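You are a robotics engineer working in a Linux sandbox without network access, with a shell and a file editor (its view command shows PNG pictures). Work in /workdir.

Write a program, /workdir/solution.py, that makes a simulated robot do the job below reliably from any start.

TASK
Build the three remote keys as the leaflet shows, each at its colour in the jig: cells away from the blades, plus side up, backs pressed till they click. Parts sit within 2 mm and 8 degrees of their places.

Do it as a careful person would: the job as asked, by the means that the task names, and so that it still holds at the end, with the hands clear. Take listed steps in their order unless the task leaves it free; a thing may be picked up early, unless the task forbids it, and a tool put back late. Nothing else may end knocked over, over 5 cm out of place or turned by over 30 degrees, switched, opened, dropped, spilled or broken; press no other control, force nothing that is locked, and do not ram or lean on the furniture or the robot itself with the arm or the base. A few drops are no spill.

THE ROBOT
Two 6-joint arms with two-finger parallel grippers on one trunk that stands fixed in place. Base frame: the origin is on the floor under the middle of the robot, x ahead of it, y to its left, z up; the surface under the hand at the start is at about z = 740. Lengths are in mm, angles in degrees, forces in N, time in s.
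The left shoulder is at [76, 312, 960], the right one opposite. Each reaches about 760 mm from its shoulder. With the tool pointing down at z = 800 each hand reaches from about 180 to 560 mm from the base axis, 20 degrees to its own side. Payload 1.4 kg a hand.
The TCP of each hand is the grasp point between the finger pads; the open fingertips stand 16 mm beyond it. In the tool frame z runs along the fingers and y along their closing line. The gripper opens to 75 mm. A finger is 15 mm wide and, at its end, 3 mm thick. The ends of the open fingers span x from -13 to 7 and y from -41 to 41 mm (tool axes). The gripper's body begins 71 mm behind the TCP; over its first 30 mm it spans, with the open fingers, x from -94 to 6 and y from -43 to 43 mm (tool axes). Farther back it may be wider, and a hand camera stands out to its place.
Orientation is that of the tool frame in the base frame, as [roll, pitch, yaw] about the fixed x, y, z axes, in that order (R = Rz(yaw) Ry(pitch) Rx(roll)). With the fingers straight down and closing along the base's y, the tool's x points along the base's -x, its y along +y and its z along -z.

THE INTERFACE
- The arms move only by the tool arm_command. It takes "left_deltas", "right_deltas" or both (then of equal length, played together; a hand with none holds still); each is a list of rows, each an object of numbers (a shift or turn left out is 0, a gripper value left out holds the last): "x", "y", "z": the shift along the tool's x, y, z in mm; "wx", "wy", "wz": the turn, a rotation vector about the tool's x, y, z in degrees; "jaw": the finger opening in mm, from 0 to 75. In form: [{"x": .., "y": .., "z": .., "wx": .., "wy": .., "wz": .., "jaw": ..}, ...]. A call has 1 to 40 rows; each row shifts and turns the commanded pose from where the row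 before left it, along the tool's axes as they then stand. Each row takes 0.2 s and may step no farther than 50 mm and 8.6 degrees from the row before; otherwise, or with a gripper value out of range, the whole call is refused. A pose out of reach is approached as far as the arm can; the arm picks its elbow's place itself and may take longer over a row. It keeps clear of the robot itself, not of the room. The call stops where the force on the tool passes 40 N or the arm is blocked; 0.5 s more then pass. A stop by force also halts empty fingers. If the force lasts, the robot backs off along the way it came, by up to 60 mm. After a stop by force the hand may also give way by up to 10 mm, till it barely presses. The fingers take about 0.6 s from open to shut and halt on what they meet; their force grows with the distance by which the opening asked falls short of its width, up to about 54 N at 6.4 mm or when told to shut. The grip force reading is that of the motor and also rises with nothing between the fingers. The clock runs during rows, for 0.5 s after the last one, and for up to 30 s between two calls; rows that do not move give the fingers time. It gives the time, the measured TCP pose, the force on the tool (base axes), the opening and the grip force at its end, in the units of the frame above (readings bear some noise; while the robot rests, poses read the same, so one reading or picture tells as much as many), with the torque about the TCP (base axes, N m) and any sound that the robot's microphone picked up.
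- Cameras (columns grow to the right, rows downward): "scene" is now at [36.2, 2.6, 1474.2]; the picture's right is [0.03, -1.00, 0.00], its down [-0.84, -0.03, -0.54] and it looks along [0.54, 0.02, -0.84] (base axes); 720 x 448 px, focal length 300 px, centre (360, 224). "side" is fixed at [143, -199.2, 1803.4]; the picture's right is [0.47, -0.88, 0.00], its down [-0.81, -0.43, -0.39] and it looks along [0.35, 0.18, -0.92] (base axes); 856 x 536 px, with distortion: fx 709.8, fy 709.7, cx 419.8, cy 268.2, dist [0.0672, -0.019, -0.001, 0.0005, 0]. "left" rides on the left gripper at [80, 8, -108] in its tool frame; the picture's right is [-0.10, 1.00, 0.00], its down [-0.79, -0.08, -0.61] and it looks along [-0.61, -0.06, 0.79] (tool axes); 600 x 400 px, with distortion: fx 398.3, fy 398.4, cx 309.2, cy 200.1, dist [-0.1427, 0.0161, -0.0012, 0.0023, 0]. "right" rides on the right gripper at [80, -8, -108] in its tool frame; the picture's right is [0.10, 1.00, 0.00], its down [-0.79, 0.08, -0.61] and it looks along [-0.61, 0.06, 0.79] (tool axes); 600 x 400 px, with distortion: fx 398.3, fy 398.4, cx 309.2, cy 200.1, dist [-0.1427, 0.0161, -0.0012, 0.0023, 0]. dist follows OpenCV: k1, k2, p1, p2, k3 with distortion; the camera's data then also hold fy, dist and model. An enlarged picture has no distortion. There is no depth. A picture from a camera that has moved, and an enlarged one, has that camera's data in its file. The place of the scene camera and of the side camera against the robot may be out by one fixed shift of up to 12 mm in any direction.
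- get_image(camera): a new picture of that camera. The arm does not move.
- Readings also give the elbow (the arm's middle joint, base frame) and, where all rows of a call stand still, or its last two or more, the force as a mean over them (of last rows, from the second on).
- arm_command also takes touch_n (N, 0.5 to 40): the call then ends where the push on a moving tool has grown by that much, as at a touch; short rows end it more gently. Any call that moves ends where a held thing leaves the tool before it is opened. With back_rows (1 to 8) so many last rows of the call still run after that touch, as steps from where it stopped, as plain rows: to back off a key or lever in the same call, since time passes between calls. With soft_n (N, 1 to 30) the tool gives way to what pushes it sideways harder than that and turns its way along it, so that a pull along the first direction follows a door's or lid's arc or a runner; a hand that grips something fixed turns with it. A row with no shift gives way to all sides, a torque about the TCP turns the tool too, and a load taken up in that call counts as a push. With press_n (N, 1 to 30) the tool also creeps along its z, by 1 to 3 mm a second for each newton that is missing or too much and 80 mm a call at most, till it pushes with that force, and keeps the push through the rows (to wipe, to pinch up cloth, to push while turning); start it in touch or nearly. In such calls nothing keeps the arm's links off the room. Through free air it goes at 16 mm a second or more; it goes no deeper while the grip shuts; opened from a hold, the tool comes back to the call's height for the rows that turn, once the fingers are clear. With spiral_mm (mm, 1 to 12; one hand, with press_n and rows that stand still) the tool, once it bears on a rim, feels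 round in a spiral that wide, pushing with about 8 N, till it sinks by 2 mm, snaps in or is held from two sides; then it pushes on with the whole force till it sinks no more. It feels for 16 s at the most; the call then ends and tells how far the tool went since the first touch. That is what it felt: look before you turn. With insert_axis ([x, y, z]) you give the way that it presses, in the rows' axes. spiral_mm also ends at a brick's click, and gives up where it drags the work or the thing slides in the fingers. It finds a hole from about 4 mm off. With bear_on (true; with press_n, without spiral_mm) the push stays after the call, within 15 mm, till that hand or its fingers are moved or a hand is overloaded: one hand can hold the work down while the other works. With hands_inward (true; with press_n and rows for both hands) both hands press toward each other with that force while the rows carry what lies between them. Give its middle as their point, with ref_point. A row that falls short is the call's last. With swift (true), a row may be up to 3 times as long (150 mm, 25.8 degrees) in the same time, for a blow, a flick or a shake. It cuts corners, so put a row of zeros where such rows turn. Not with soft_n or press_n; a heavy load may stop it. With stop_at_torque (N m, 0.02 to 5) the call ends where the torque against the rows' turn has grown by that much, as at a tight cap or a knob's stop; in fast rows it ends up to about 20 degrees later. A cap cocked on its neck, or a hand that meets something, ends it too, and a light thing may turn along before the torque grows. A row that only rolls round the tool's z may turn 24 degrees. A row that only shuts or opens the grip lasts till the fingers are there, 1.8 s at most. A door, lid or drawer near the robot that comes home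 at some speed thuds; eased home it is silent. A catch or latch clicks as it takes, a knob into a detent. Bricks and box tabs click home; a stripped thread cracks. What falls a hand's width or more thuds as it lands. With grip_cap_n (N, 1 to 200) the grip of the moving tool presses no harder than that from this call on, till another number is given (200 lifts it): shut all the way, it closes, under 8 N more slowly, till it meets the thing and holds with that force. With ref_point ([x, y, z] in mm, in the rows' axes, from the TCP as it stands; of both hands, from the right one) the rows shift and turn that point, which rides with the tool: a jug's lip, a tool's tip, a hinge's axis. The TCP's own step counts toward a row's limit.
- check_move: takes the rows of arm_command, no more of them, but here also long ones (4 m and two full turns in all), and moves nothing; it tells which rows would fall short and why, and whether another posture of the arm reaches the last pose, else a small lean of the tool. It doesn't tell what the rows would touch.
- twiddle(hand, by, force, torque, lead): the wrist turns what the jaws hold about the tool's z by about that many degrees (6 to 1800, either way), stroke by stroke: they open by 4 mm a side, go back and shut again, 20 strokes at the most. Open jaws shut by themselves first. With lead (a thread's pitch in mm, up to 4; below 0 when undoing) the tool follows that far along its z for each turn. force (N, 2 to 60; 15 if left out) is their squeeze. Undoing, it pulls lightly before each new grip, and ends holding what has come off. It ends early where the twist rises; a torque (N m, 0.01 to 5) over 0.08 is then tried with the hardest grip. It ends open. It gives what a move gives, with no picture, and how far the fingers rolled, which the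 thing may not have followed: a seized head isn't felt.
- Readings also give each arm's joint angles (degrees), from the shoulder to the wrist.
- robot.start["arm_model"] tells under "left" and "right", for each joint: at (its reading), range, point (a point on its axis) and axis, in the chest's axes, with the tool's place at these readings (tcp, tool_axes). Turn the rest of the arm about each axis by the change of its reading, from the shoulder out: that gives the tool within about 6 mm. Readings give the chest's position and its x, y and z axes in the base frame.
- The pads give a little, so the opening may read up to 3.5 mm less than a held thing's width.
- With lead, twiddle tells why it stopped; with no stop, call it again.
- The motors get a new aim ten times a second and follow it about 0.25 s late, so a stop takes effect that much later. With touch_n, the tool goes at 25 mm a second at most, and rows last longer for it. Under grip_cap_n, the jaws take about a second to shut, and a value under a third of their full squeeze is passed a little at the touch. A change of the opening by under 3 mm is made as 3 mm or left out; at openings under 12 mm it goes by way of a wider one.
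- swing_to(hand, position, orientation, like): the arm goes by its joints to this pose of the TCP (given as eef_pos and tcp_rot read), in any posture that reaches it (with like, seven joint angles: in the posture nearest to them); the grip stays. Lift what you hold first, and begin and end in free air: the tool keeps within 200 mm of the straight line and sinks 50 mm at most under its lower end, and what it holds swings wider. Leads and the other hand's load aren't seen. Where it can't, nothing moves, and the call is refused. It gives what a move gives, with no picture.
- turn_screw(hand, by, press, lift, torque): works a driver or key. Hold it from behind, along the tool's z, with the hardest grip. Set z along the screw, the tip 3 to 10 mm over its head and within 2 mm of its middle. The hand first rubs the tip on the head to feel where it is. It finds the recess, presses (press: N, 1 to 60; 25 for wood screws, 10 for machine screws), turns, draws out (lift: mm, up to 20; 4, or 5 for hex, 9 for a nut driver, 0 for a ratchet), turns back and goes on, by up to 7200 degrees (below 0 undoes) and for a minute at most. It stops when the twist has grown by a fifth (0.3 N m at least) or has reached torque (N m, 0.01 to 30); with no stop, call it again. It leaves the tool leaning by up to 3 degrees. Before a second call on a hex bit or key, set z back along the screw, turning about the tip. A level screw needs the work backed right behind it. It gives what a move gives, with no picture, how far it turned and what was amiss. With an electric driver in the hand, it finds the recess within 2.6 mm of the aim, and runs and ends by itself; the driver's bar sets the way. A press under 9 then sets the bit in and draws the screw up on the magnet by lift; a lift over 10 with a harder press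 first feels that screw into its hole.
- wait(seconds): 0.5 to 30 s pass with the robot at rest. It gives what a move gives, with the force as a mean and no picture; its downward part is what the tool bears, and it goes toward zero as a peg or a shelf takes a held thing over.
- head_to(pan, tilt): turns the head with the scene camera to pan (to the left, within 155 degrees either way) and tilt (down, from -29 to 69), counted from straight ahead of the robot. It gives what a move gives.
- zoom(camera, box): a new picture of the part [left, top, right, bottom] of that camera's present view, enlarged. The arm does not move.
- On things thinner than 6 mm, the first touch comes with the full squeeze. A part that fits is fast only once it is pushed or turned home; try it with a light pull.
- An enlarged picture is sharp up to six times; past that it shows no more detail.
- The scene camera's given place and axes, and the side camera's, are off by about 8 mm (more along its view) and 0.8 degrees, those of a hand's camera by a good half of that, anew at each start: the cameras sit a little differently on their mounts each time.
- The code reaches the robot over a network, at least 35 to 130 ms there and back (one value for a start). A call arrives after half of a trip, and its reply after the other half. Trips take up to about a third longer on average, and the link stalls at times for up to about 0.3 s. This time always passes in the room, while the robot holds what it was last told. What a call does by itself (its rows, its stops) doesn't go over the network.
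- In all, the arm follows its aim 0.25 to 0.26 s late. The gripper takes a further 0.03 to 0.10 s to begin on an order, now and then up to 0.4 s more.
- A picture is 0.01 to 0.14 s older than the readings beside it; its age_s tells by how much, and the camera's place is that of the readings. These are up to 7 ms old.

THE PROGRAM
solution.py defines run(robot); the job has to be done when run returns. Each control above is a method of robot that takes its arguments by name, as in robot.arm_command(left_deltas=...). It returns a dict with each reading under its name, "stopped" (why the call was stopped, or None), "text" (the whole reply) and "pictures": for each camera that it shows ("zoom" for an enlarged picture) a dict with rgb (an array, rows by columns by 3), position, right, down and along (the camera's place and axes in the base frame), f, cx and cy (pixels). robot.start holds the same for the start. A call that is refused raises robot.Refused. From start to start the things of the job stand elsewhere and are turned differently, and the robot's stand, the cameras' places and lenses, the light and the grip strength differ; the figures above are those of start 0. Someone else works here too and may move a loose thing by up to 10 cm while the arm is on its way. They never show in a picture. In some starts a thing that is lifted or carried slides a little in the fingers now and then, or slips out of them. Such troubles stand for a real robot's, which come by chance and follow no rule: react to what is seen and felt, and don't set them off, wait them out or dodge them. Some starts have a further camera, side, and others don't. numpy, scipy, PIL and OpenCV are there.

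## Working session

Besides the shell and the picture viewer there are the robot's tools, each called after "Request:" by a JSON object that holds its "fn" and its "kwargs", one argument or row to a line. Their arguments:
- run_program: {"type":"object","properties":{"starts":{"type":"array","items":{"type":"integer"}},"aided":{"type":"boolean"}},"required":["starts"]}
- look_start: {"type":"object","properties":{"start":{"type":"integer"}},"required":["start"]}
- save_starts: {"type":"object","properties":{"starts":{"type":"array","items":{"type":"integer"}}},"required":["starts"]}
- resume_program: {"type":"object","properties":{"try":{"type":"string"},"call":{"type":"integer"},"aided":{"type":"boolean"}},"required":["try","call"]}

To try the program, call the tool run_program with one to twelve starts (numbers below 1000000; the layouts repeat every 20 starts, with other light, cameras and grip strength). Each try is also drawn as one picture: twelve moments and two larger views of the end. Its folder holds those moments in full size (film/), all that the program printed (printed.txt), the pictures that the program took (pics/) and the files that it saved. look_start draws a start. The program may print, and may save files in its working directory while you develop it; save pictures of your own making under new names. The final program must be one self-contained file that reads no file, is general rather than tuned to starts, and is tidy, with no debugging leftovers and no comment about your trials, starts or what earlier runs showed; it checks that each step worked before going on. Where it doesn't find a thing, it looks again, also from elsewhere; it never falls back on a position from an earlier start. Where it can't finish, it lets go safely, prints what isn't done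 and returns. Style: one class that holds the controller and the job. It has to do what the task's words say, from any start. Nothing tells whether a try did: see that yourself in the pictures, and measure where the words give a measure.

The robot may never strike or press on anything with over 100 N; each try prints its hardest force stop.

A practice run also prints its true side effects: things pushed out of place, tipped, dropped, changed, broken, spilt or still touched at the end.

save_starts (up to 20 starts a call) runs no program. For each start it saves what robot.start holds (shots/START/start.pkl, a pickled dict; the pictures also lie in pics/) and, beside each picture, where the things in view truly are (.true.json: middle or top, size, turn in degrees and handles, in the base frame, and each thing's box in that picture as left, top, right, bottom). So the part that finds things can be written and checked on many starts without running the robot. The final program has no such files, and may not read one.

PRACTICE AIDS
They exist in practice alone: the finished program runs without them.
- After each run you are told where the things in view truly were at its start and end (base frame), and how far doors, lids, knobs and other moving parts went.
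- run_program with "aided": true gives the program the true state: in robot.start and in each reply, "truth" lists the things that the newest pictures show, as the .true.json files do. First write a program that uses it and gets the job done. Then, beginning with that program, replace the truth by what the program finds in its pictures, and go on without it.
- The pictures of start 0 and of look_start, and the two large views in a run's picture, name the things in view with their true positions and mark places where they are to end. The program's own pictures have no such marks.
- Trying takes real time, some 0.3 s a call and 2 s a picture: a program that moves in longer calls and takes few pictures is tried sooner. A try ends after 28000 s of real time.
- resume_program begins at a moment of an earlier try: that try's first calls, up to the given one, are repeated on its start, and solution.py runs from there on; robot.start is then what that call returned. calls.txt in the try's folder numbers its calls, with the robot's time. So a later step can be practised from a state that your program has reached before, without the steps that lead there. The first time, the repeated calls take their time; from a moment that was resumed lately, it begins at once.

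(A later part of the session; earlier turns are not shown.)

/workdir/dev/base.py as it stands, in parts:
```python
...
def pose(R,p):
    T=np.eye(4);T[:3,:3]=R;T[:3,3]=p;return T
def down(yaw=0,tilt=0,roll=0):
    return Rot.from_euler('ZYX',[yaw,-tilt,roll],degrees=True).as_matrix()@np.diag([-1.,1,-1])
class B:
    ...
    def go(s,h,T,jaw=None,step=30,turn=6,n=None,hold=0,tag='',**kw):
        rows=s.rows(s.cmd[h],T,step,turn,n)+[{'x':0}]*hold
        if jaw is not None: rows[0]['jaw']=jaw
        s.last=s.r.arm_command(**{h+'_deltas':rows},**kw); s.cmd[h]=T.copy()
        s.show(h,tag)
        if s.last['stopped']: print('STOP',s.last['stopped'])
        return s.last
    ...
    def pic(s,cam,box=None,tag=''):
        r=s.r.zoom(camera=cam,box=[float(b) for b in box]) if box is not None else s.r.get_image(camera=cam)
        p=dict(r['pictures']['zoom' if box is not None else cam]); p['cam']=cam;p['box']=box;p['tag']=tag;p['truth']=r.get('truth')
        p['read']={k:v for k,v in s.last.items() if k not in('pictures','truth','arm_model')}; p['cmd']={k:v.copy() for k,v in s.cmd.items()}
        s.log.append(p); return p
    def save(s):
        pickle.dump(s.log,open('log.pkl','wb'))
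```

```bash
cd /workdir; cat runs/003*/printed.txt | cut -c1-220
```

```text
zero r t 0.8 pos [ 279.8 -438.6  978.9] err [0.2 0.2 0. ] rot [0. 0. 0.] F [-0.1, -0.3, -0.4] q [-27.8, 6.2, 0.0, 98.4, 76.0, 90.0, -27.5] o 74.9 0.1
zero r t 1.6 pos [ 279.8 -438.6  978.9] err [0.2 0.2 0. ] rot [0. 0. 0.] F [-0.3, -0.8, 0.2] q [-27.8, 6.2, 0.0, 98.4, 76.0, 90.0, -27.5] o 74.9 0.0
zero r t 2.5 pos [ 279.8 -438.6  978.9] err [0.2 0.2 0. ] rot [0. 0. 0.] F [0.0, 0.2, 0.7] q [-27.8, 6.2, 0.0, 98.4, 76.0, 90.0, -27.5] o 74.9 0.1
over r t 6.5 pos [471.2 -69.8 864.6] err [1.2 0.2 4.6] rot [ 0.58 -0.4   0.36] F [-0.4, 0.6, 1.1] q [29.2, 43.7, 0.0, 69.8, 52.7, 96.9, 28.1] o 74.9 0.1
time: 6.5
left_eef_pos: [301.8, 553.5, 960.3]
left_tcp_rot: [178.9, 0.4, -179.9]
left_ft_force: [-0.7, 0.0, 1.1]
left_wrist_torque: [0.0, -0.03, 0.04]
left_opening: 74.9
left_gripper_force: 0.1
left_joint angles: [-41.3, 23.6, 0.0, 80.5, 75.0, 90.6, -41.2]
left_elbow: [153.9, 383.1, 1202.0]
right_eef_pos: [471.2, -69.8, 864.6]
right_tcp_rot: [179.4, 15.4, -179.8]
right_ft_force: [-0.4, 0.6, 1.1]
right_wrist_torque: [-0.03, 0.01, 0.05]
right_opening: 74.9
right_gripper_force: 0.1
right_joint angles: [29.2, 43.7, 0.0, 69.8, 52.7, 96.9, 28.1]
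right_elbow: [237.0, -201.1, 1150.9]
right joints allow a turn about the tool's z of: [90.0, -150.0]
chest position: [-0.1, 0.1, 960.1]
chest axes: [[1.0, 0.0, 0.0], [0.0, 1.0, 0.0], [0.0, 0.0, 1.0]]
head pan, tilt: [8.1, 68.8]
zero r t 7.3 pos [471.  -69.7 864.4] err [1.  0.3 4.4] rot [ 0.58 -0.4   0.36] F [-1.4, -1.5, 0.6] q [29.2, 43.7, 0.0, 69.8, 52.7, 96.9, 28.1] o 74.9 0.1
zero r t 8.2 pos [471.  -69.7 864.4] err [1.  0.3 4.4] rot [ 0.58 -0.4   0.36] F [-2.0, -1.7, -0.7] q [29.2, 43.7, 0.0, 69.8, 52.7, 96.9, 28.1] o 74.9 0.0
low r t 9.7 pos [482.1 -64.9 798.8] err [2.1 5.1 8.8] rot [ 0.67 -0.5   0.08] F [-1.9, -2.1, 1.8] q [29.0, 50.9, 0.0, 72.3, 42.9, 96.9, 28.2] o 45.0 0.1
look l t 13.8 pos [431.2 112.1 833.6] err [1.2 2.1 3.6] rot [ 0.01 -0.81  0.54] F [-6.0, 3.3, -0.3] q [28.4, 37.1, 0.0, 88.1, 47.2, 83.2, -45.6] o 74.9 0.2
[1, 0, 0] r t 14.8 pos [482.7 -65.8 798.8] err [1.7 4.2 8.8] rot [ 0.67 -0.5   0.08] F [-0.2, 0.3, 0.8] q [28.9, 50.9, 0.0, 72.4, 42.8, 96.9, 28.1] o 45.0 0.1
[1, 0, 0] r t 15.9 pos [482.5 -66.2 798. ] err [0.5 3.8 8. ] rot [ 0.58 -0.4  -0.04] F [-0.5, 0.1, 0.6] q [28.9, 51.0, 0.0, 72.4, 42.8, 96.9, 28.1] o 45.0 0.0
[1, 0, 0] r t 16.8 pos [482.4 -67.2 796.2] err [-0.6  2.8  6.2] rot [ 0.48 -0.3  -0.07] F [-0.8, 0.0, 1.5] q [28.8, 51.1, 0.0, 72.4, 42.8, 96.9, 28.1] o 45.0 0.0
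[1, 0, 0] r t 17.6 pos [482.  -67.8 794.4] err [-2.   2.2  4.4] rot [ 0.39 -0.   -0.1 ] F [-6.7, -4.9, 1.4] q [28.7, 51.4, 0.0, 72.4, 42.8, 96.9, 28.1] o 45.0 0.1
[1, 0, 0] r t 18.5 pos [482.7 -68.5 793.3] err [-2.3  1.5  3.3] rot [ 0.39 -0.   -0.2 ] F [-4.5, -2.1, -0.2] q [28.7, 51.6, 0.0, 72.2, 42.8, 96.9, 28.1] o 45.0 0.0
[1, 0, 0] r t 19.3 pos [485.6 -66.9 792.9] err [-0.4  3.1  2.9] rot [ 0.48 -0.3  -0.27] F [-4.4, -1.5, -0.2] q [28.6, 52.1, 0.0, 71.4, 42.8, 96.9, 28.1] o 45.0 0.1
[1, 0, 0] r t 20.1 pos [486.1 -67.7 793.2] err [-0.9  2.3  3.2] rot [ 0.48 -0.3  -0.27] F [-3.3, -1.5, 0.2] q [28.5, 52.1, 0.0, 71.4, 42.8, 96.9, 28.0] o 45.0 0.1
[1, 0, 0] r t 21.1 pos [488.6 -66.7 794. ] err [0.6 3.3 4. ] rot [ 0.67 -0.6  -0.32] F [-1.4, 0.7, 0.6] q [28.5, 52.3, 0.0, 70.7, 42.9, 96.9, 28.0] o 45.0 0.1
[1, 0, 0] r t 21.9 pos [488.6 -67.2 793.9] err [-0.4  2.8  3.9] rot [ 0.58 -0.5  -0.34] F [-4.8, -2.3, 0.6] q [28.4, 52.4, 0.0, 70.7, 42.9, 96.9, 28.0] o 45.0 0.1
[1, 0, 0] r t 22.7 pos [490.6 -66.7 794.5] err [0.6 3.3 4.5] rot [ 0.67 -0.6  -0.32] F [-7.9, -3.2, -0.1] q [28.4, 52.7, 0.0, 70.0, 43.2, 96.9, 27.9] o 45.0 0.0
[-1, 0, 0] r t 23.6 pos [491.3 -66.9 795. ] err [2.3 3.1 5. ] rot [ 0.67 -0.7  -0.31] F [-0.9, 0.5, 0.4] q [28.3, 52.7, 0.0, 69.9, 43.2, 96.9, 27.9] o 45.0 0.0
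[-1, 0, 0] r t 24.6 pos [491.3 -66.8 795.2] err [3.3 3.2 5.2] rot [ 0.67 -0.7  -0.31] F [2.8, 1.5, 0.2] q [28.3, 52.7, 0.0, 69.9, 43.2, 96.9, 27.9] o 45.0 0.1
[-1, 0, 0] r t 25.4 pos [489.8 -67.3 793.7] err [2.8 2.7 3.7] rot [ 0.58 -0.5  -0.34] F [1.8, 1.0, 0.5] q [28.4, 52.7, 0.0, 70.1, 43.2, 96.9, 27.9] o 45.0 0.0
[-1, 0, 0] r t 26.2 pos [485.8 -68.9 790.1] err [-0.2  1.1  0.1] rot [ 0.19  0.2  -0.35] F [3.0, 1.4, 1.0] q [28.4, 52.7, 0.0, 70.9, 43.2, 96.9, 27.9] o 45.0 0.1
[-1, 0, 0] r t 27.1 pos [485.8 -68.9 790.1] err [0.8 1.1 0.1] rot [ 0.19  0.2  -0.35] F [1.6, 1.2, -0.4] q [28.4, 52.7, 0.0, 70.9, 43.2, 96.9, 27.9] o 45.0 0.1
[-1, 0, 0] r t 27.9 pos [483.2 -70.2 787.8] err [-0.8 -0.2 -2.2] rot [ 0.   0.6 -0.3] F [4.2, 2.2, -0.7] q [28.4, 52.7, 0.0, 71.5, 43.1, 96.9, 28.0] o 45.0 0.0
[-1, 0, 0] r t 28.8 pos [482.  -69.8 786.8] err [-1.   0.2 -3.2] rot [-0.1   0.7  -0.23] F [3.9, 2.4, -0.5] q [28.5, 52.7, 0.0, 71.7, 43.0, 96.9, 28.0] o 45.0 0.1
[-1, 0, 0] r t 29.7 pos [480.5 -70.6 784.6] err [-1.5 -0.6 -5.4] rot [-0.19  0.9  -0.15] F [4.6, 2.6, -0.7] q [28.6, 52.7, 0.0, 72.2, 42.7, 96.9, 28.0] o 45.0 0.0
[-1, 0, 0] r t 30.6 pos [478.3 -70.9 782.4] err [-2.7 -0.9 -7.6] rot [-0.29  1.1  -0.17] F [4.5, 3.5, -1.3] q [28.6, 52.7, 0.0, 72.8, 42.5, 96.9, 28.0] o 45.0 0.0
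[-1, 0, 0] r t 31.4 pos [476.9 -71.4 781.4] err [-3.1 -1.4 -8.6] rot [-0.39  1.3  -0.1 ] F [4.8, 3.1, -0.5] q [28.7, 52.6, 0.0, 73.2, 42.3, 96.9, 28.0] o 45.0 0.0
[0, 1, 0] r t 32.3 pos [476.7 -71.4 781. ] err [-3.3 -2.4 -9. ] rot [-0.39  1.3  -0.1 ] F [2.6, 1.3, 0.4] q [28.7, 52.6, 0.0, 73.2, 42.4, 96.9, 28.0] o 45.0 0.1
[0, 1, 0] r t 33.3 pos [476.7 -71.4 781.1] err [-3.3 -3.4 -8.9] rot [-0.39  1.3  -0.1 ] F [3.3, 1.3, -1.4] q [28.7, 52.6, 0.0, 73.2, 42.3, 96.9, 28.0] o 45.0 0.1
[0, 1, 0] r t 34.1 pos [476.4 -70.8 781. ] err [-3.6 -3.8 -9. ] rot [-0.39  1.3   0.  ] F [3.7, 1.1, -1.2] q [28.8, 52.6, 0.0, 73.2, 42.3, 96.9, 28.0] o 45.0 0.1
[0, 1, 0] r t 34.9 pos [475.7 -70.  781.2] err [-4.3 -4.  -8.8] rot [-0.39  1.3   0.1 ] F [0.4, -1.2, -0.5] q [28.9, 52.6, 0.0, 73.2, 42.3, 96.9, 28.1] o 45.0 0.1
[0, 1, 0] r t 35.8 pos [476.6 -69.3 782. ] err [-3.4 -4.3 -8. ] rot [-0.29  1.2   0.03] F [-0.7, -1.8, -0.9] q [28.9, 52.6, 0.0, 73.0, 42.3, 96.9, 28.1] o 45.0 0.1
[0, 1, 0] r t 36.8 pos [476.9 -67.  782.8] err [-3.1 -3.  -7.2] rot [-0.2   1.    0.15] F [-3.5, -2.0, 0.2] q [29.1, 52.7, 0.0, 72.7, 42.4, 96.9, 28.2] o 45.0 0.1
[0, 1, 0] r t 37.6 pos [478.7 -65.  784.6] err [-1.3 -2.  -5.4] rot [-0.   0.6  0.1] F [-2.9, -3.3, -0.4] q [29.2, 52.7, 0.0, 72.3, 42.4, 96.9, 28.3] o 45.0 0.1
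[0, 1, 0] r t 38.5 pos [478.6 -64.9 784.6] err [-1.4 -2.9 -5.4] rot [-0.   0.6  0.1] F [-0.9, -1.8, -0.1] q [29.2, 52.7, 0.0, 72.3, 42.4, 96.9, 28.3] o 45.0 0.2
[0, 1, 0] r t 39.3 pos [478.1 -63.4 784.7] err [-1.9 -2.4 -5.3] rot [0.1  0.6  0.23] F [-2.0, -1.6, 0.8] q [29.4, 52.7, 0.0, 72.3, 42.4, 96.9, 28.5] o 45.0 0.0
[0, 1, 0] r t 40.2 pos [478.1 -63.4 784.7] err [-1.9 -3.4 -5.3] rot [0.1  0.6  0.23] F [-0.8, -1.8, -0.6] q [29.4, 52.7, 0.0, 72.3, 42.4, 96.9, 28.5] o 45.0 0.1
[0, -1, 0] r t 41.1 pos [478.1 -63.4 784.7] err [-1.9 -2.4 -5.3] rot [0.1  0.6  0.23] F [-1.1, -1.0, -0.7] q [29.4, 52.7, 0.0, 72.3, 42.4, 96.9, 28.5] o 45.0 0.1
[0, -1, 0] r t 42.1 pos [478.2 -63.5 784.9] err [-1.8 -1.5 -5.1] rot [0.1  0.6  0.23] F [1.1, -0.3, -0.7] q [29.4, 52.6, 0.0, 72.3, 42.4, 96.9, 28.4] o 45.0 0.1
[0, -1, 0] r t 42.9 pos [478.2 -63.9 784.6] err [-1.8 -0.9 -5.4] rot [0.1  0.6  0.13] F [-3.4, -2.6, -0.4] q [29.3, 52.7, 0.0, 72.3, 42.4, 96.9, 28.4] o 45.0 0.1
[0, -1, 0] r t 43.7 pos [478.4 -63.9 784.9] err [-1.6  0.1 -5.1] rot [0.1  0.6  0.13] F [1.3, -0.2, -0.4] q [29.3, 52.6, 0.0, 72.3, 42.4, 96.9, 28.4] o 45.0 0.0
[0, -1, 0] r t 44.7 pos [478.5 -65.2 784.8] err [-1.5 -0.2 -5.2] rot [0.1  0.6  0.03] F [2.3, 1.2, -0.9] q [29.2, 52.6, 0.0, 72.3, 42.4, 96.9, 28.4] o 45.0 0.0
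[0, -1, 0] r t 45.5 pos [478.7 -65.4 784.9] err [-1.3  0.6 -5.1] rot [0.1  0.6  0.03] F [3.6, 1.7, -0.3] q [29.2, 52.6, 0.0, 72.3, 42.4, 96.9, 28.4] o 45.0 0.0
[0, -1, 0] r t 46.3 pos [477.8 -66.6 783.9] err [-2.2  0.4 -6.1] rot [0.  0.8 0. ] F [3.9, 2.5, -0.9] q [29.1, 52.6, 0.0, 72.6, 42.4, 96.9, 28.4] o 45.0 0.0
[0, -1, 0] r t 47.2 pos [477.7 -66.7 783.9] err [-2.3  1.3 -6.1] rot [-0.1   0.8  -0.03] F [4.3, 2.8, -1.1] q [29.1, 52.6, 0.0, 72.6, 42.4, 96.9, 28.4] o 45.0 0.0
[0, -1, 0] r t 48.0 pos [476.7 -67.9 782.7] err [-3.3  1.1 -7.3] rot [-0.19  1.1  -0.15] F [4.7, 2.2, -0.7] q [29.0, 52.6, 0.0, 72.9, 42.4, 96.9, 28.4] o 45.0 0.1
[0, -1, 0] r t 48.9 pos [476.6 -67.9 782.7] err [-3.4  2.1 -7.3] rot [-0.19  1.1  -0.15] F [4.3, 2.3, -1.3] q [29.0, 52.6, 0.0, 72.9, 42.4, 96.9, 28.4] o 45.0 0.0
[0, 0, 1] r t 49.8 pos [477.1 -69.1 782.6] err [-2.9  0.9 -8.4] rot [-0.19  1.1  -0.25] F [3.8, 2.4, -1.0] q [28.9, 52.6, 0.0, 72.9, 42.4, 96.9, 28.3] o 45.0 0.1
[0, 0, 1] r t 50.8 pos [477.5 -68.6 783.9] err [-2.5  1.4 -8.1] rot [-0.19  1.   -0.25] F [5.3, 3.3, -1.4] q [28.9, 52.5, 0.0, 72.9, 42.4, 96.9, 28.3] o 45.0 0.1
[0, 0, 1] r t 51.6 pos [477.5 -68.7 783.7] err [-2.5  1.3 -9.3] rot [-0.19  1.   -0.25] F [3.1, 1.8, -1.7] q [28.9, 52.5, 0.0, 72.9, 42.4, 96.9, 28.3] o 45.0 0.1
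[0, 0, 1] r t 52.4 pos [477.7 -68.8 784.3] err [-2.3  1.2 -9.7] rot [-0.1   0.9  -0.23] F [3.2, 2.7, -1.3] q [28.9, 52.4, 0.0, 72.9, 42.4, 96.9, 28.3] o 45.0 0.1
[0, 0, 1] r t 53.3 pos [477.5 -68.7 784.2] err [ -2.5   1.3 -10.8] rot [-0.1   1.   -0.23] F [2.2, 1.7, -0.9] q [28.9, 52.4, 0.0, 72.9, 42.5, 96.9, 28.3] o 45.0 0.1
[0, 0, 1] r t 54.1 pos [477.8 -68.7 785.3] err [ -2.2   1.3 -10.7] rot [-0.1   0.9  -0.23] F [3.7, 1.9, -1.7] q [28.9, 52.3, 0.0, 72.9, 42.5, 96.9, 28.3] o 45.0 0.0
[0, 0, 1] r t 55.0 pos [477.8 -68.8 785.2] err [ -2.2   1.2 -11.8] rot [-0.1   0.9  -0.23] F [1.0, 2.2, -2.0] q [28.9, 52.3, 0.0, 72.9, 42.5, 96.9, 28.3] o 45.0 0.1
[0, 0, 1] r t 56.1 pos [477.7 -68.6 787.5] err [ -2.3   1.4 -10.5] rot [ 0.   0.8 -0.2] F [-0.9, -0.3, -0.7] q [28.9, 52.0, 0.0, 72.8, 42.7, 96.9, 28.3] o 45.0 0.1
[0, 0, 1] r t 56.9 pos [478.1 -68.4 788.9] err [ -1.9   1.6 -10.1] rot [ 0.   0.7 -0.2] F [2.5, 2.6, -1.1] q [28.9, 51.8, 0.0, 72.9, 42.8, 96.9, 28.3] o 45.0 0.0
[0, 0, 1] r t 57.8 pos [477.  -69.1 789. ] err [ -3.    0.9 -11. ] rot [-0.1   0.9  -0.23] F [1.3, 0.8, -2.6] q [28.9, 51.8, 0.0, 72.8, 43.1, 96.9, 28.3] o 45.0 0.1
[0, 0, -1] r t 58.7 pos [477.  -69.2 789. ] err [ -3.    0.8 -10. ] rot [-0.1   0.9  -0.23] F [3.4, 2.7, -1.4] q [28.9, 51.8, 0.0, 72.9, 43.1, 96.9, 28.3] o 45.0 0.0
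[0, 0, -1] r t 59.6 pos [476.9 -69.  788.9] err [-3.1  1.  -9.1] rot [-0.1   1.   -0.23] F [2.1, 0.2, -0.6] q [28.9, 51.8, 0.0, 72.9, 43.1, 96.9, 28.3] o 45.0 0.0
[0, 0, -1] r t 60.4 pos [476.8 -68.9 788.8] err [-3.2  1.1 -8.2] rot [-0.1   1.   -0.23] F [2.9, 1.8, -0.6] q [28.9, 51.8, 0.0, 72.9, 43.1, 96.9, 28.3] o 45.0 0.0
[0, 0, -1] r t 61.3 pos [477.  -69.2 788.8] err [-3.   0.8 -7.2] rot [-0.1   0.9  -0.23] F [3.9, 1.9, -1.9] q [28.9, 51.8, 0.0, 72.9, 43.0, 96.9, 28.3] o 45.0 0.0
[0, 0, -1] r t 62.2 pos [477.2 -69.4 788.5] err [-2.8  0.6 -6.5] rot [-0.1   0.9  -0.23] F [3.7, 2.5, -0.7] q [28.8, 51.8, 0.0, 72.9, 43.0, 96.9, 28.3] o 45.0 0.0
[0, 0, -1] r t 63.0 pos [477.  -69.3 788.5] err [-3.   0.7 -5.5] rot [-0.1   0.9  -0.23] F [3.0, 1.4, 0.3] q [28.9, 51.8, 0.0, 72.9, 43.0, 96.9, 28.3] o 45.0 0.1
[0, 0, -1] r t 63.8 pos [477.2 -69.6 787.9] err [-2.8  0.4 -5.1] rot [-0.1   0.9  -0.23] F [-2.6, -0.8, 0.4] q [28.8, 51.9, 0.0, 73.0, 42.8, 96.9, 28.3] o 45.0 0.0
[0, 0, -1] r t 64.8 pos [477.5 -69.2 788.3] err [-2.5  0.8 -3.7] rot [ 0.   0.8 -0.2] F [6.1, 3.8, -0.4] q [28.8, 51.8, 0.0, 73.0, 42.7, 96.9, 28.3] o 45.0 0.1
[0, 0, -1] r t 65.7 pos [476.5 -69.8 786.9] err [-3.5  0.2 -4.1] rot [-0.1   1.   -0.23] F [1.2, 0.6, -0.2] q [28.8, 51.9, 0.0, 73.3, 42.6, 96.9, 28.3] o 45.0 0.0
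[0, 0, -1] r t 66.5 pos [477.  -69.7 786.8] err [-3.   0.3 -3.2] rot [-0.1   0.9  -0.23] F [-0.9, 0.3, 1.1] q [28.8, 51.9, 0.0, 73.3, 42.5, 96.9, 28.3] o 45.0 0.1
real 46.2199866771698
```

```bash
cd /workdir; cat > dev/sheet.py <<'EOF'
import pickle,sys,cv2,numpy as np,glob
def sheet(ims,cols,out,scale=1,labels=None):
    H=max(i.shape[0] for i in ims);W=max(i.shape[1] for i in ims);o=[]
    for k,i in enumerate(ims):
        c=np.zeros((H,W,3),np.uint8);c[:i.shape[0],:i.shape[1]]=i
        if scale!=1:c=cv2.resize(c,None,fx=scale,fy=scale,interpolation=cv2.INTER_AREA if scale<1 else cv2.INTER_CUBIC)
        if labels: cv2.putText(c,str(labels[k]),(4,16),0,0.5,(0,255,255),1)
        o.append(c)
    while len(o)%cols:o.append(o[0]*0)
    cv2.imwrite(out,np.vstack([np.hstack(o[i:i+cols]) for i in range(0,len(o),cols)]))
def gam(im,g=0.7): return (255*(im/255.)**g).astype(np.uint8)
if __name__=='__main__':
    L=pickle.load(open(glob.glob(f'runs/{sys.argv[1]}*/log.pkl')[0],'rb'))
    idx=eval(sys.argv[2]);cols=int(sys.argv[3]);sc=float(sys.argv[4]) if len(sys.argv)>4 else 1
    sheet([gam(L[i]['rgb'][:,:,::-1]) for i in idx],cols,'view/a.png',sc,[f"{i} {L[i]['tag']}" for i in idx])
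EOF
python3 dev/sheet.py 003 "range(9)" 3
```

```text
(no output)
```

View /workdir/view/a.png

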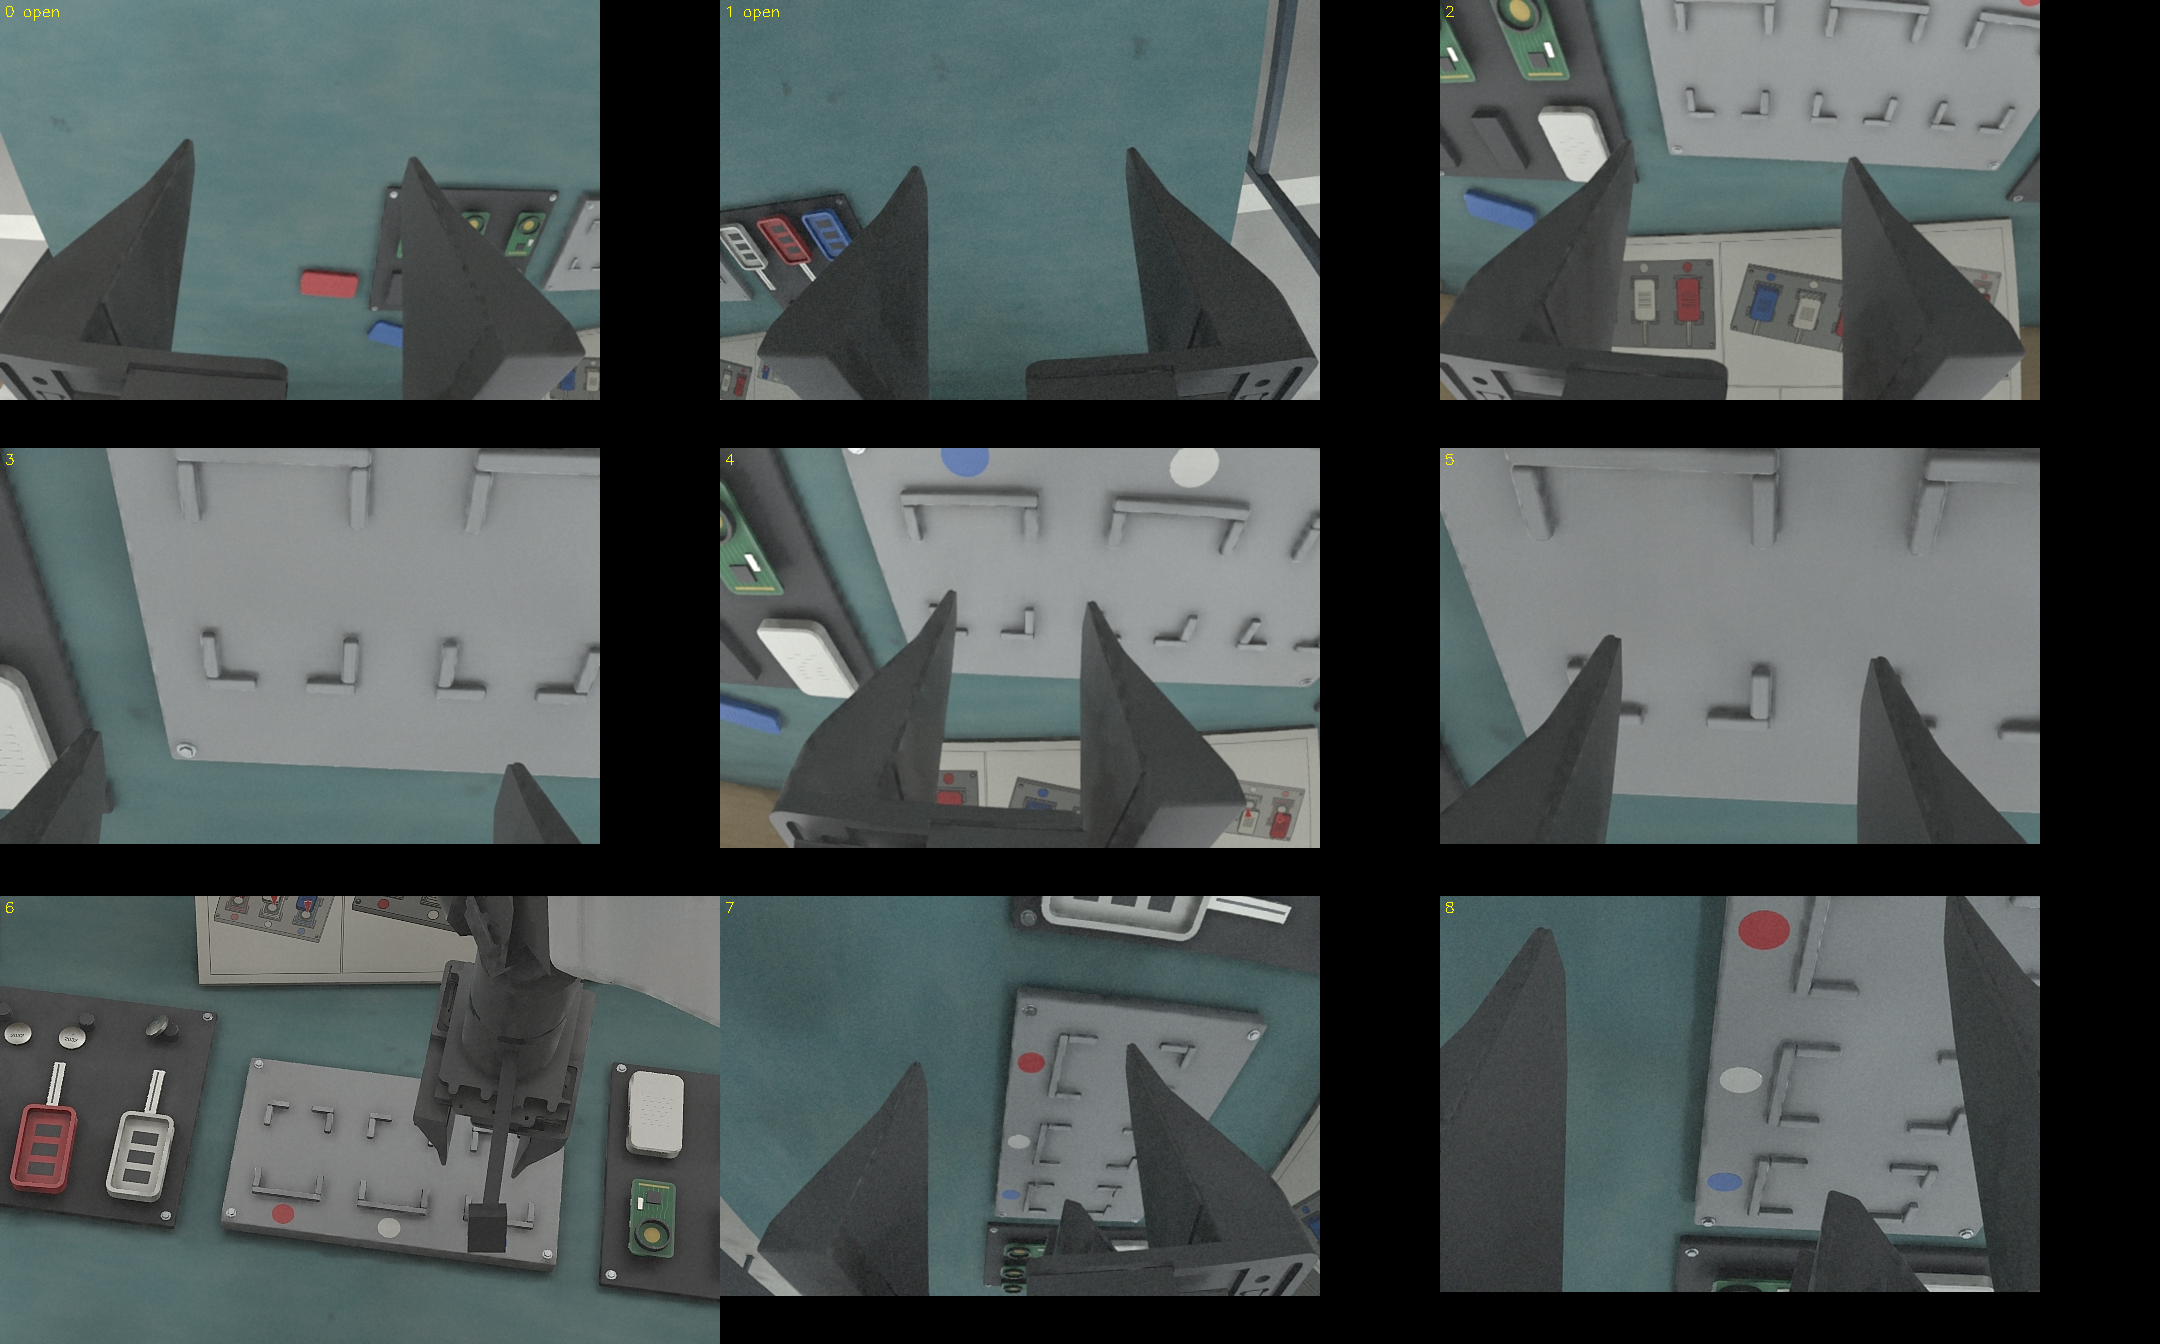

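```bash
cd /workdir; cat > dev/kin.py <<'EOF'
import numpy as np
from scipy.spatial.transform import Rotation as Rot
def rx(a): c,s=np.cos(np.radians(a)),np.sin(np.radians(a)); return np.array([[1,0,0],[0,c,-s],[0,s,c]])
def ry(a): c,s=np.cos(np.radians(a)),np.sin(np.radians(a)); return np.array([[c,0,s],[0,1,0],[-s,0,c]])
def rz(a): c,s=np.cos(np.radians(a)),np.sin(np.radians(a)); return np.array([[c,-s,0],[s,c,0],[0,0,1]])
SG={'right':1,'left':-1}
LIM=np.array([[-148,173],[-88,118],[2,175],[-88,88],[2,178],[-118,118]])
def fk(h,q):
    g=SG[h]; R=rz(g*q[0]); p=np.array([60,-300*g,960.])+R@[20,0,0]
    R=R@ry(q[1]); p=p+R@[0,0,264]
    R=R@ry(q[2]); p=p+R@[-60,0,245]
    R=R@ry(q[3]); p=p+R@[0,0,74]
    R=R@rx(g*q[4])@ry(q[5])@rx(-90*g)
    T=np.eye(4);T[:3,:3]=R;T[:3,3]=p+R@[44,0,166.3];return T
def ik(h,T):
    g=SG[h];R=T[:3,:3];W=T[:3,3]-R@[44,0,166.3]-[60,-300*g,960]
    a=np.degrees(np.arctan2(W[1],W[0]));M=rz(-a)@R;z=M[:,2]
    pitch=np.degrees(np.arctan2(z[0],z[2]))%360
    q5=np.degrees(np.arccos(np.clip(g*z[1],-1,1)))
    N=(ry(pitch)@rx(g*q5)).T@M@rx(90*g);q6=np.degrees(np.arctan2(N[0,2],N[0,0]))
    r=np.hypot(W[0],W[1])-20-74*np.sin(np.radians(pitch));v=W[2]-74*np.cos(np.radians(pitch))
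    l=np.hypot(60,245);c=(r*r+v*v-264**2-l*l)/(2*264*l)
    if abs(c)>1:return None
    e=np.arccos(c);q2=np.degrees(np.arctan2(r,v)-np.arctan2(l*np.sin(e),264+l*np.cos(e)));q3=np.degrees(e+np.arctan2(60,245))
    return np.array([g*a,q2,q3,pitch-q2-q3,q5,q6])
EOF
cat > dev/t.py <<'EOF'
import sys;sys.path.insert(0,'dev')
from base import *; from kin import *
for s in (0,3,7):
  d=pickle.load(open(f'shots/{s}/start.pkl','rb'))
  for h in SG:
    q=np.delete(d['arm_model'][h]['at'],2);T=fk(h,q)
    M=pose(Rot.from_euler('xyz',d[h+'_tcp_rot'],degrees=True).as_matrix(),d[h+'_eef_pos'])
    print(T[:3,3]-M[:3,3],Rot.from_matrix(T[:3,:3]@M[:3,:3].T).as_rotvec(degrees=True),ik(h,M)-q)
EOF
python3 dev/t.py; pip list 2>/dev/null | head -60; python3 --version
```

```text
[-0.08 -0.24  0.09] [0.03 0.05 0.  ] [ 0.05  0.02 -0.02 -0.03  0.05  0.05]
[ 0.01 -0.01 -0.1 ] [0.04 0.02 0.  ] [-0.03  0.01 -0.04  0.04 -0.04 -0.03]
[ 0.04 -0.2   0.14] [-0.02  0.04  0.01] [ 0.02 -0.05  0.08 -0.06 -0.03  0.03]
[-0.03 -0.11 -0.12] [0.02 0.04 0.01] [-0.03 -0.03  0.01 -0.01 -0.02 -0.04]
[-0.12  0.05 -0.03] [-0.01  0.04  0.  ] [-0.01 -0.02  0.01 -0.04  0.   -0.01]
[ 0.14 -0.14  0.08] [ 0.03  0.04 -0.01] [-0.06 -0.03  0.05 -0.04 -0.04 -0.05]
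Python 3.13.15
```

```bash
cd /workdir; cat >> dev/base.py <<'EOF'
    def q(s,h):
        return np.delete(s.last[h+'_joint angles'],2)
    def qfine(s,h):
        # joint angles refined with the tcp position
        q=s.q(h).astype(float);p=np.array(s.last[h+'_eef_pos']);J=np.array([(fk(h,q+0.01*e)[:3,3]-fk(h,q)[:3,3])/0.01 for e in np.eye(6)]).T
        return q+J.T@np.linalg.solve(J@J.T+np.eye(3)*(0.1/0.03)**2,p-fk(h,q)[:3,3])
    def path(s,h,Ts,jaw=None,**kw):
        rows=[];A=s.cmd[h]
        for T in Ts:
            rows+=s.rows(A,T,n=1);A=T
        if jaw is not None: rows[0]['jaw']=jaw
        s.last=s.r.arm_command(**{h+'_deltas':rows},**kw); s.cmd[h]=A.copy()
        if s.last['stopped']: print('STOP',s.last['stopped'])
    def jgo(s,h,T,jaw=None):
        q0=ik(h,s.cmd[h]);q1=ik(h,T);n=int(np.ceil(max(np.abs(q1-q0).sum()/8,np.linalg.norm(T[:3,3]-s.cmd[h][:3,3])/30,1)))
        Ts=[fk(h,q0+(q1-q0)*(i+1)/n) for i in range(n)]
        for i in range(0,n,40): s.path(h,Ts[i:i+40],jaw)
    def box(s,p,P,zoom):
        u=proj(p,np.array([P],float))[0];H,W=p['rgb'].shape[:2];w=W/zoom/2;hh=H/zoom/2
        u=np.clip(u,[w,hh],[W-w,H-hh]);return [u[0]-w,u[1]-hh,u[0]+w,u[1]+hh]
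def proj(p,P):
    R=np.array([p['right'],p['down'],p['along']]);X=(P-p['position'])@R.T;x=X[:,:2]/X[:,2:]
    if 'dist' in p:
        k1,k2,p1,p2,k3=p['dist'];r2=(x**2).sum(1);a,b=x.T;f=1+k1*r2+k2*r2**2+k3*r2**3
        x=np.c_[a*f+2*p1*a*b+p2*(r2+2*a*a),b*f+p1*(r2+2*b*b)+2*p2*a*b]
    return x*[p['f'],p.get('fy',p['f'])]+[p['cx'],p['cy']]
EOF
cat > dev/e2.py <<'EOF'
def run(robot):
    b=B(robot)
    for cam in('scene','side'):
        p=b.pic(cam,tag='full')
        for P in ([520,235,755],[500,-15,752],[520,-260,755],[620,-360,745]):
            b.pic(cam,b.box(p,P,6 if cam=='scene' else 4.5),tag='tile')
    def look(h,T,P,zs=(3,)):
        b.jgo(h,T);b.go(h,T,hold=2);p=b.pic(h,tag='full')
        for z in zs: b.pic(h,b.box(p,P,z),tag=str(P))
    look('right',pose(down(0,0),[530,-195,800]),[478,-195,757],(2,))
    look('right',pose(down(0,-25),[490,-195,790]),[478,-195,757],(2,))
    look('right',pose(down(0,25),[600,-195,790]),[568,-195,757],(2,))
    look('right',pose(down(80,0),[480,-170,790]),[478,-195,757],(2,))
    look('right',pose(down(0,15),[530,-85,810]),[490,-85,752],(2,))
    look('right',pose(down(80,10),[490,-50,790]),[490,-85,752],(2,))
    b.jgo('right',pose(down(0,0),[300,-400,950]))
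    look('left',pose(down(0,0),[520,237,800]),[475,237,757],(2,))
    look('left',pose(down(0,-25),[490,237,790]),[475,237,757],(2,))
    look('left',pose(down(-80,0),[480,210,790]),[475,237,757],(2,))
    look('left',pose(down(0,25),[610,190,800]),[591,178,753],(4,))
    look('left',pose(down(0,25),[600,240,790]),[575,240,748],(4,))
    b.jgo('left',pose(down(0,0),[300,400,950]))
    # side view of the right fingers
    b.jgo('right',pose(down(0,0),[330,-10,900]),jaw=30)
    b.jgo('left',pose(down(-90,50),[330,60,880]))
    b.pic('left');b.pic('left',[150,50,450,250])
    b.jgo('right',pose(down(90,0),[330,-10,900]),jaw=30)
    b.pic('left');b.pic('left',[150,50,450,250])
    b.save()
EOF
cat dev/kin.py dev/base.py dev/e2.py > solution.py; python3 - <<'EOF'
import sys;sys.path.insert(0,'.')
from solution import *
for h,y,t,p in [('right',0,0,[530,-195,800]),('right',0,-25,[490,-195,790]),('right',0,25,[600,-195,790]),('right',80,0,[480,-170,790]),('right',0,15,[530,-85,810]),('right',80,10,[490,-50,790]),('left',0,0,[520,237,800]),('left',0,-25,[490,237,790]),('left',-80,0,[480,210,790]),('left',0,25,[610,190,800]),('left',-90,50,[330,60,880]),('right',90,0,[330,-10,900]),('right',0,-15,[470,-195,790]),('left',0,-15,[470,237,790])]:
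    print(h,y,t,p,ik(h,pose(down(y,t),p)))
EOF
```

```text
right 0 0 [530, -195, 800] [11.55 72.95 30.16 76.89 90.   11.55]
right 0 -25 [490, -195, 790] None
right 0 25 [600, -195, 790] [11.64 59.21 60.3  35.94 94.89 10.58]
right 80 0 [480, -170, 790] [ 22.06  51.68  73.81  54.51  90.   -57.94]
right 0 15 [530, -85, 810] [24.61 60.3  51.88 54.14 96.19 23.86]
right 80 10 [490, -50, 790] [ 31.42  61.25  54.42  57.67  82.52 -48.14]
left 0 0 [520, 237, 800] [ 7.13 64.35 47.15 68.5  90.    7.13]
left 0 -25 [490, 237, 790] None
left -80 0 [480, 210, 790] [ 17.32  48.65  79.48  51.86  90.   -62.68]
left 0 25 [610, 190, 800] [11.95 61.84 52.87 40.76 95.02 10.86]
left -90 50 [330, 60, 880] [ 27.56   7.93 128.48  14.72  47.22 -50.93]
right 90 0 [330, -10, 900] [ 51.05  37.05  73.63  69.32  90.   -38.95]
right 0 -15 [470, -195, 790] [11.96 74.15 34.44 86.09 86.92 11.57]
left 0 -15 [470, 237, 790] [ 7.25 70.6  41.57 82.71 88.13  7.  ]
```

```bash
cd /workdir; sed -i 's/down(0,-25),\[490,-195,790\]/down(0,-15),[470,-195,790]/; s/down(0,-25),\[490,237,790\]/down(0,-15),[470,237,790]/' dev/e2.py; cat dev/kin.py dev/base.py dev/e2.py > solution.py
```

```text
(no output)
```

Request:
{"fn": "run_program", "kwargs": {
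  "starts": [1]
}}

```text
start 1: the program ran to its end; ended at 80 s after 63 calls; force stops 0; side effects: none; picture: runs/004_start1/film.png
truly, at the start (base frame, mm): key shell middle [489.0, 237.0, 759.0], turned -87.0 degrees; circuit board middle [478.0, -195.0, 759.0], turned -90.0 degrees; coin cell middle [572.0, 281.0, 748.0], turned -83.0 degrees; key shell middle [493.0, 167.0, 759.0], turned -90.0 degrees; circuit board middle [478.0, -259.0, 759.0], turned -90.0 degrees; coin cell middle [575.0, 240.0, 748.0], turned -93.0 degrees; key shell middle [489.0, 297.0, 759.0], turned -89.0 degrees; circuit board middle [481.0, -319.0, 759.0], turned -92.0 degrees; coin cell middle [591.0, 178.0, 753.0], turned -85.0 degrees; key back middle [568.0, -407.0, 744.0], turned -6.0 degrees; key back middle [568.0, -195.0, 754.0], turned -90.0 degrees; key back middle [668.0, -314.0, 744.0], turned -23.0 degrees
truly, at the end (base frame, mm): key shell middle [489.0, 230.0, 759.0], turned -95.0 degrees; circuit board middle [478.0, -195.0, 759.0], turned -90.0 degrees; coin cell middle [572.0, 281.0, 748.0], turned -83.0 degrees; key shell middle [493.0, 167.0, 759.0], turned -90.0 degrees; circuit board middle [478.0, -259.0, 759.0], turned -90.0 degrees; coin cell middle [575.0, 240.0, 748.0], turned -93.0 degrees; key shell middle [489.0, 297.0, 759.0], turned -89.0 degrees; circuit board middle [481.0, -319.0, 759.0], turned -92.0 degrees; coin cell middle [591.0, 179.0, 753.0], turned -87.0 degrees; key back middle [568.0, -407.0, 744.0], turned -6.0 degrees; key back middle [568.0, -195.0, 754.0], turned -90.0 degrees; key back middle [668.0, -314.0, 744.0], turned -23.0 degrees; leaflet middle [772.0, -36.0, 873.0], turned -80.0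 degrees
 r t 8.4 pos [ 532.4 -195.7  804.6] err [ 2.4 -0.7  4.6] rot [ 0.5 -0.7  0.4] F [-5.9, -2.2, 0.7] q [11.4, 72.3, 0.0, 30.3, 76.6, 89.7, 11.0] o 74.9 0.1
 r t 11.1 pos [ 479.8 -199.1  784.5] err [ 9.8 -4.1 -5.5] rot [-0.29 -2.2   0.07] F [-4.9, -0.9, 0.8] q [11.5, 74.5, 0.0, 34.1, 84.0, 87.7, 11.2] o 74.9 0.1
 r t 15.8 pos [ 596.3 -193.7  778.5] err [ -3.7   1.3 -11.5] rot [ 0.37  1.7  -0.04] F [5.2, 1.5, -1.5] q [11.6, 60.9, 0.0, 59.3, 36.9, 94.3, 10.9] o 74.9 0.0
 r t 21.1 pos [ 480.2 -172.5  784.3] err [ 0.2 -2.5 -5.7] rot [-0.79  0.14 -0.5 ] F [4.5, 2.5, -1.2] q [22.0, 52.6, 0.0, 73.6, 54.2, 90.7, -57.5] o 74.9 0.1
 r t 26.3 pos [532.4 -85.8 815.9] err [ 2.4 -0.8  5.9] rot [ 0.68 -0.3   0.48] F [-5.9, -3.5, -0.1] q [24.2, 59.8, 0.0, 51.5, 54.4, 95.5, 23.1] o 74.9 0.0
 r t 31.0 pos [494.2 -50.8 794.5] err [ 4.2 -0.8  4.5] rot [ 0.04 -0.91 -0.56] F [-1.3, 0.0, 1.0] q [31.2, 60.9, 0.0, 54.1, 57.5, 83.0, -47.8] o 74.9 0.0
 l t 43.5 pos [518.6 241.  804.6] err [-1.4  4.   4.6] rot [-0.   0.  -0.1] F [-6.3, 1.7, 0.4] q [6.7, 63.6, 0.0, 47.7, 68.8, 90.0, 6.6] o 74.9 0.0
 l t 46.4 pos [472.9 240.9 792.2] err [2.9 3.9 2.2] rot [ 0.39 -0.8  -0.  ] F [-3.5, 0.7, 0.2] q [6.9, 70.1, 0.0, 41.8, 82.2, 88.7, 6.8] o 74.9 0.0
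 l t 52.9 pos [476.3 212.2 783.6] err [-3.7  2.2 -6.4] rot [-0.07  1.51  0.8 ] F [4.7, -1.0, -1.4] q [17.0, 49.8, 0.0, 78.9, 52.6, 89.5, -62.2] o 74.9 0.0
 l t 58.4 pos [607.2 188.7 804.2] err [-2.8 -1.3  4.2] rot [-0.36  0.2  -0.57] F [-5.6, 1.4, 0.7] q [12.0, 60.9, 0.0, 53.7, 41.0, 94.5, 10.6] o 74.9 0.0
 l t 61.5 pos [596.8 239.  779.2] err [ -3.2  -1.  -10.8] rot [0.54 1.2  0.65] F [6.0, -1.6, -1.4] q [7.0, 58.5, 0.0, 63.9, 34.0, 93.6, 6.8] o 74.9 0.0
```

```bash
cd /workdir; python3 dev/sheet.py 004 "[11,13,15,17,19,21,23,25,27,29,31,33]" 3
```

```text
(no output)
```

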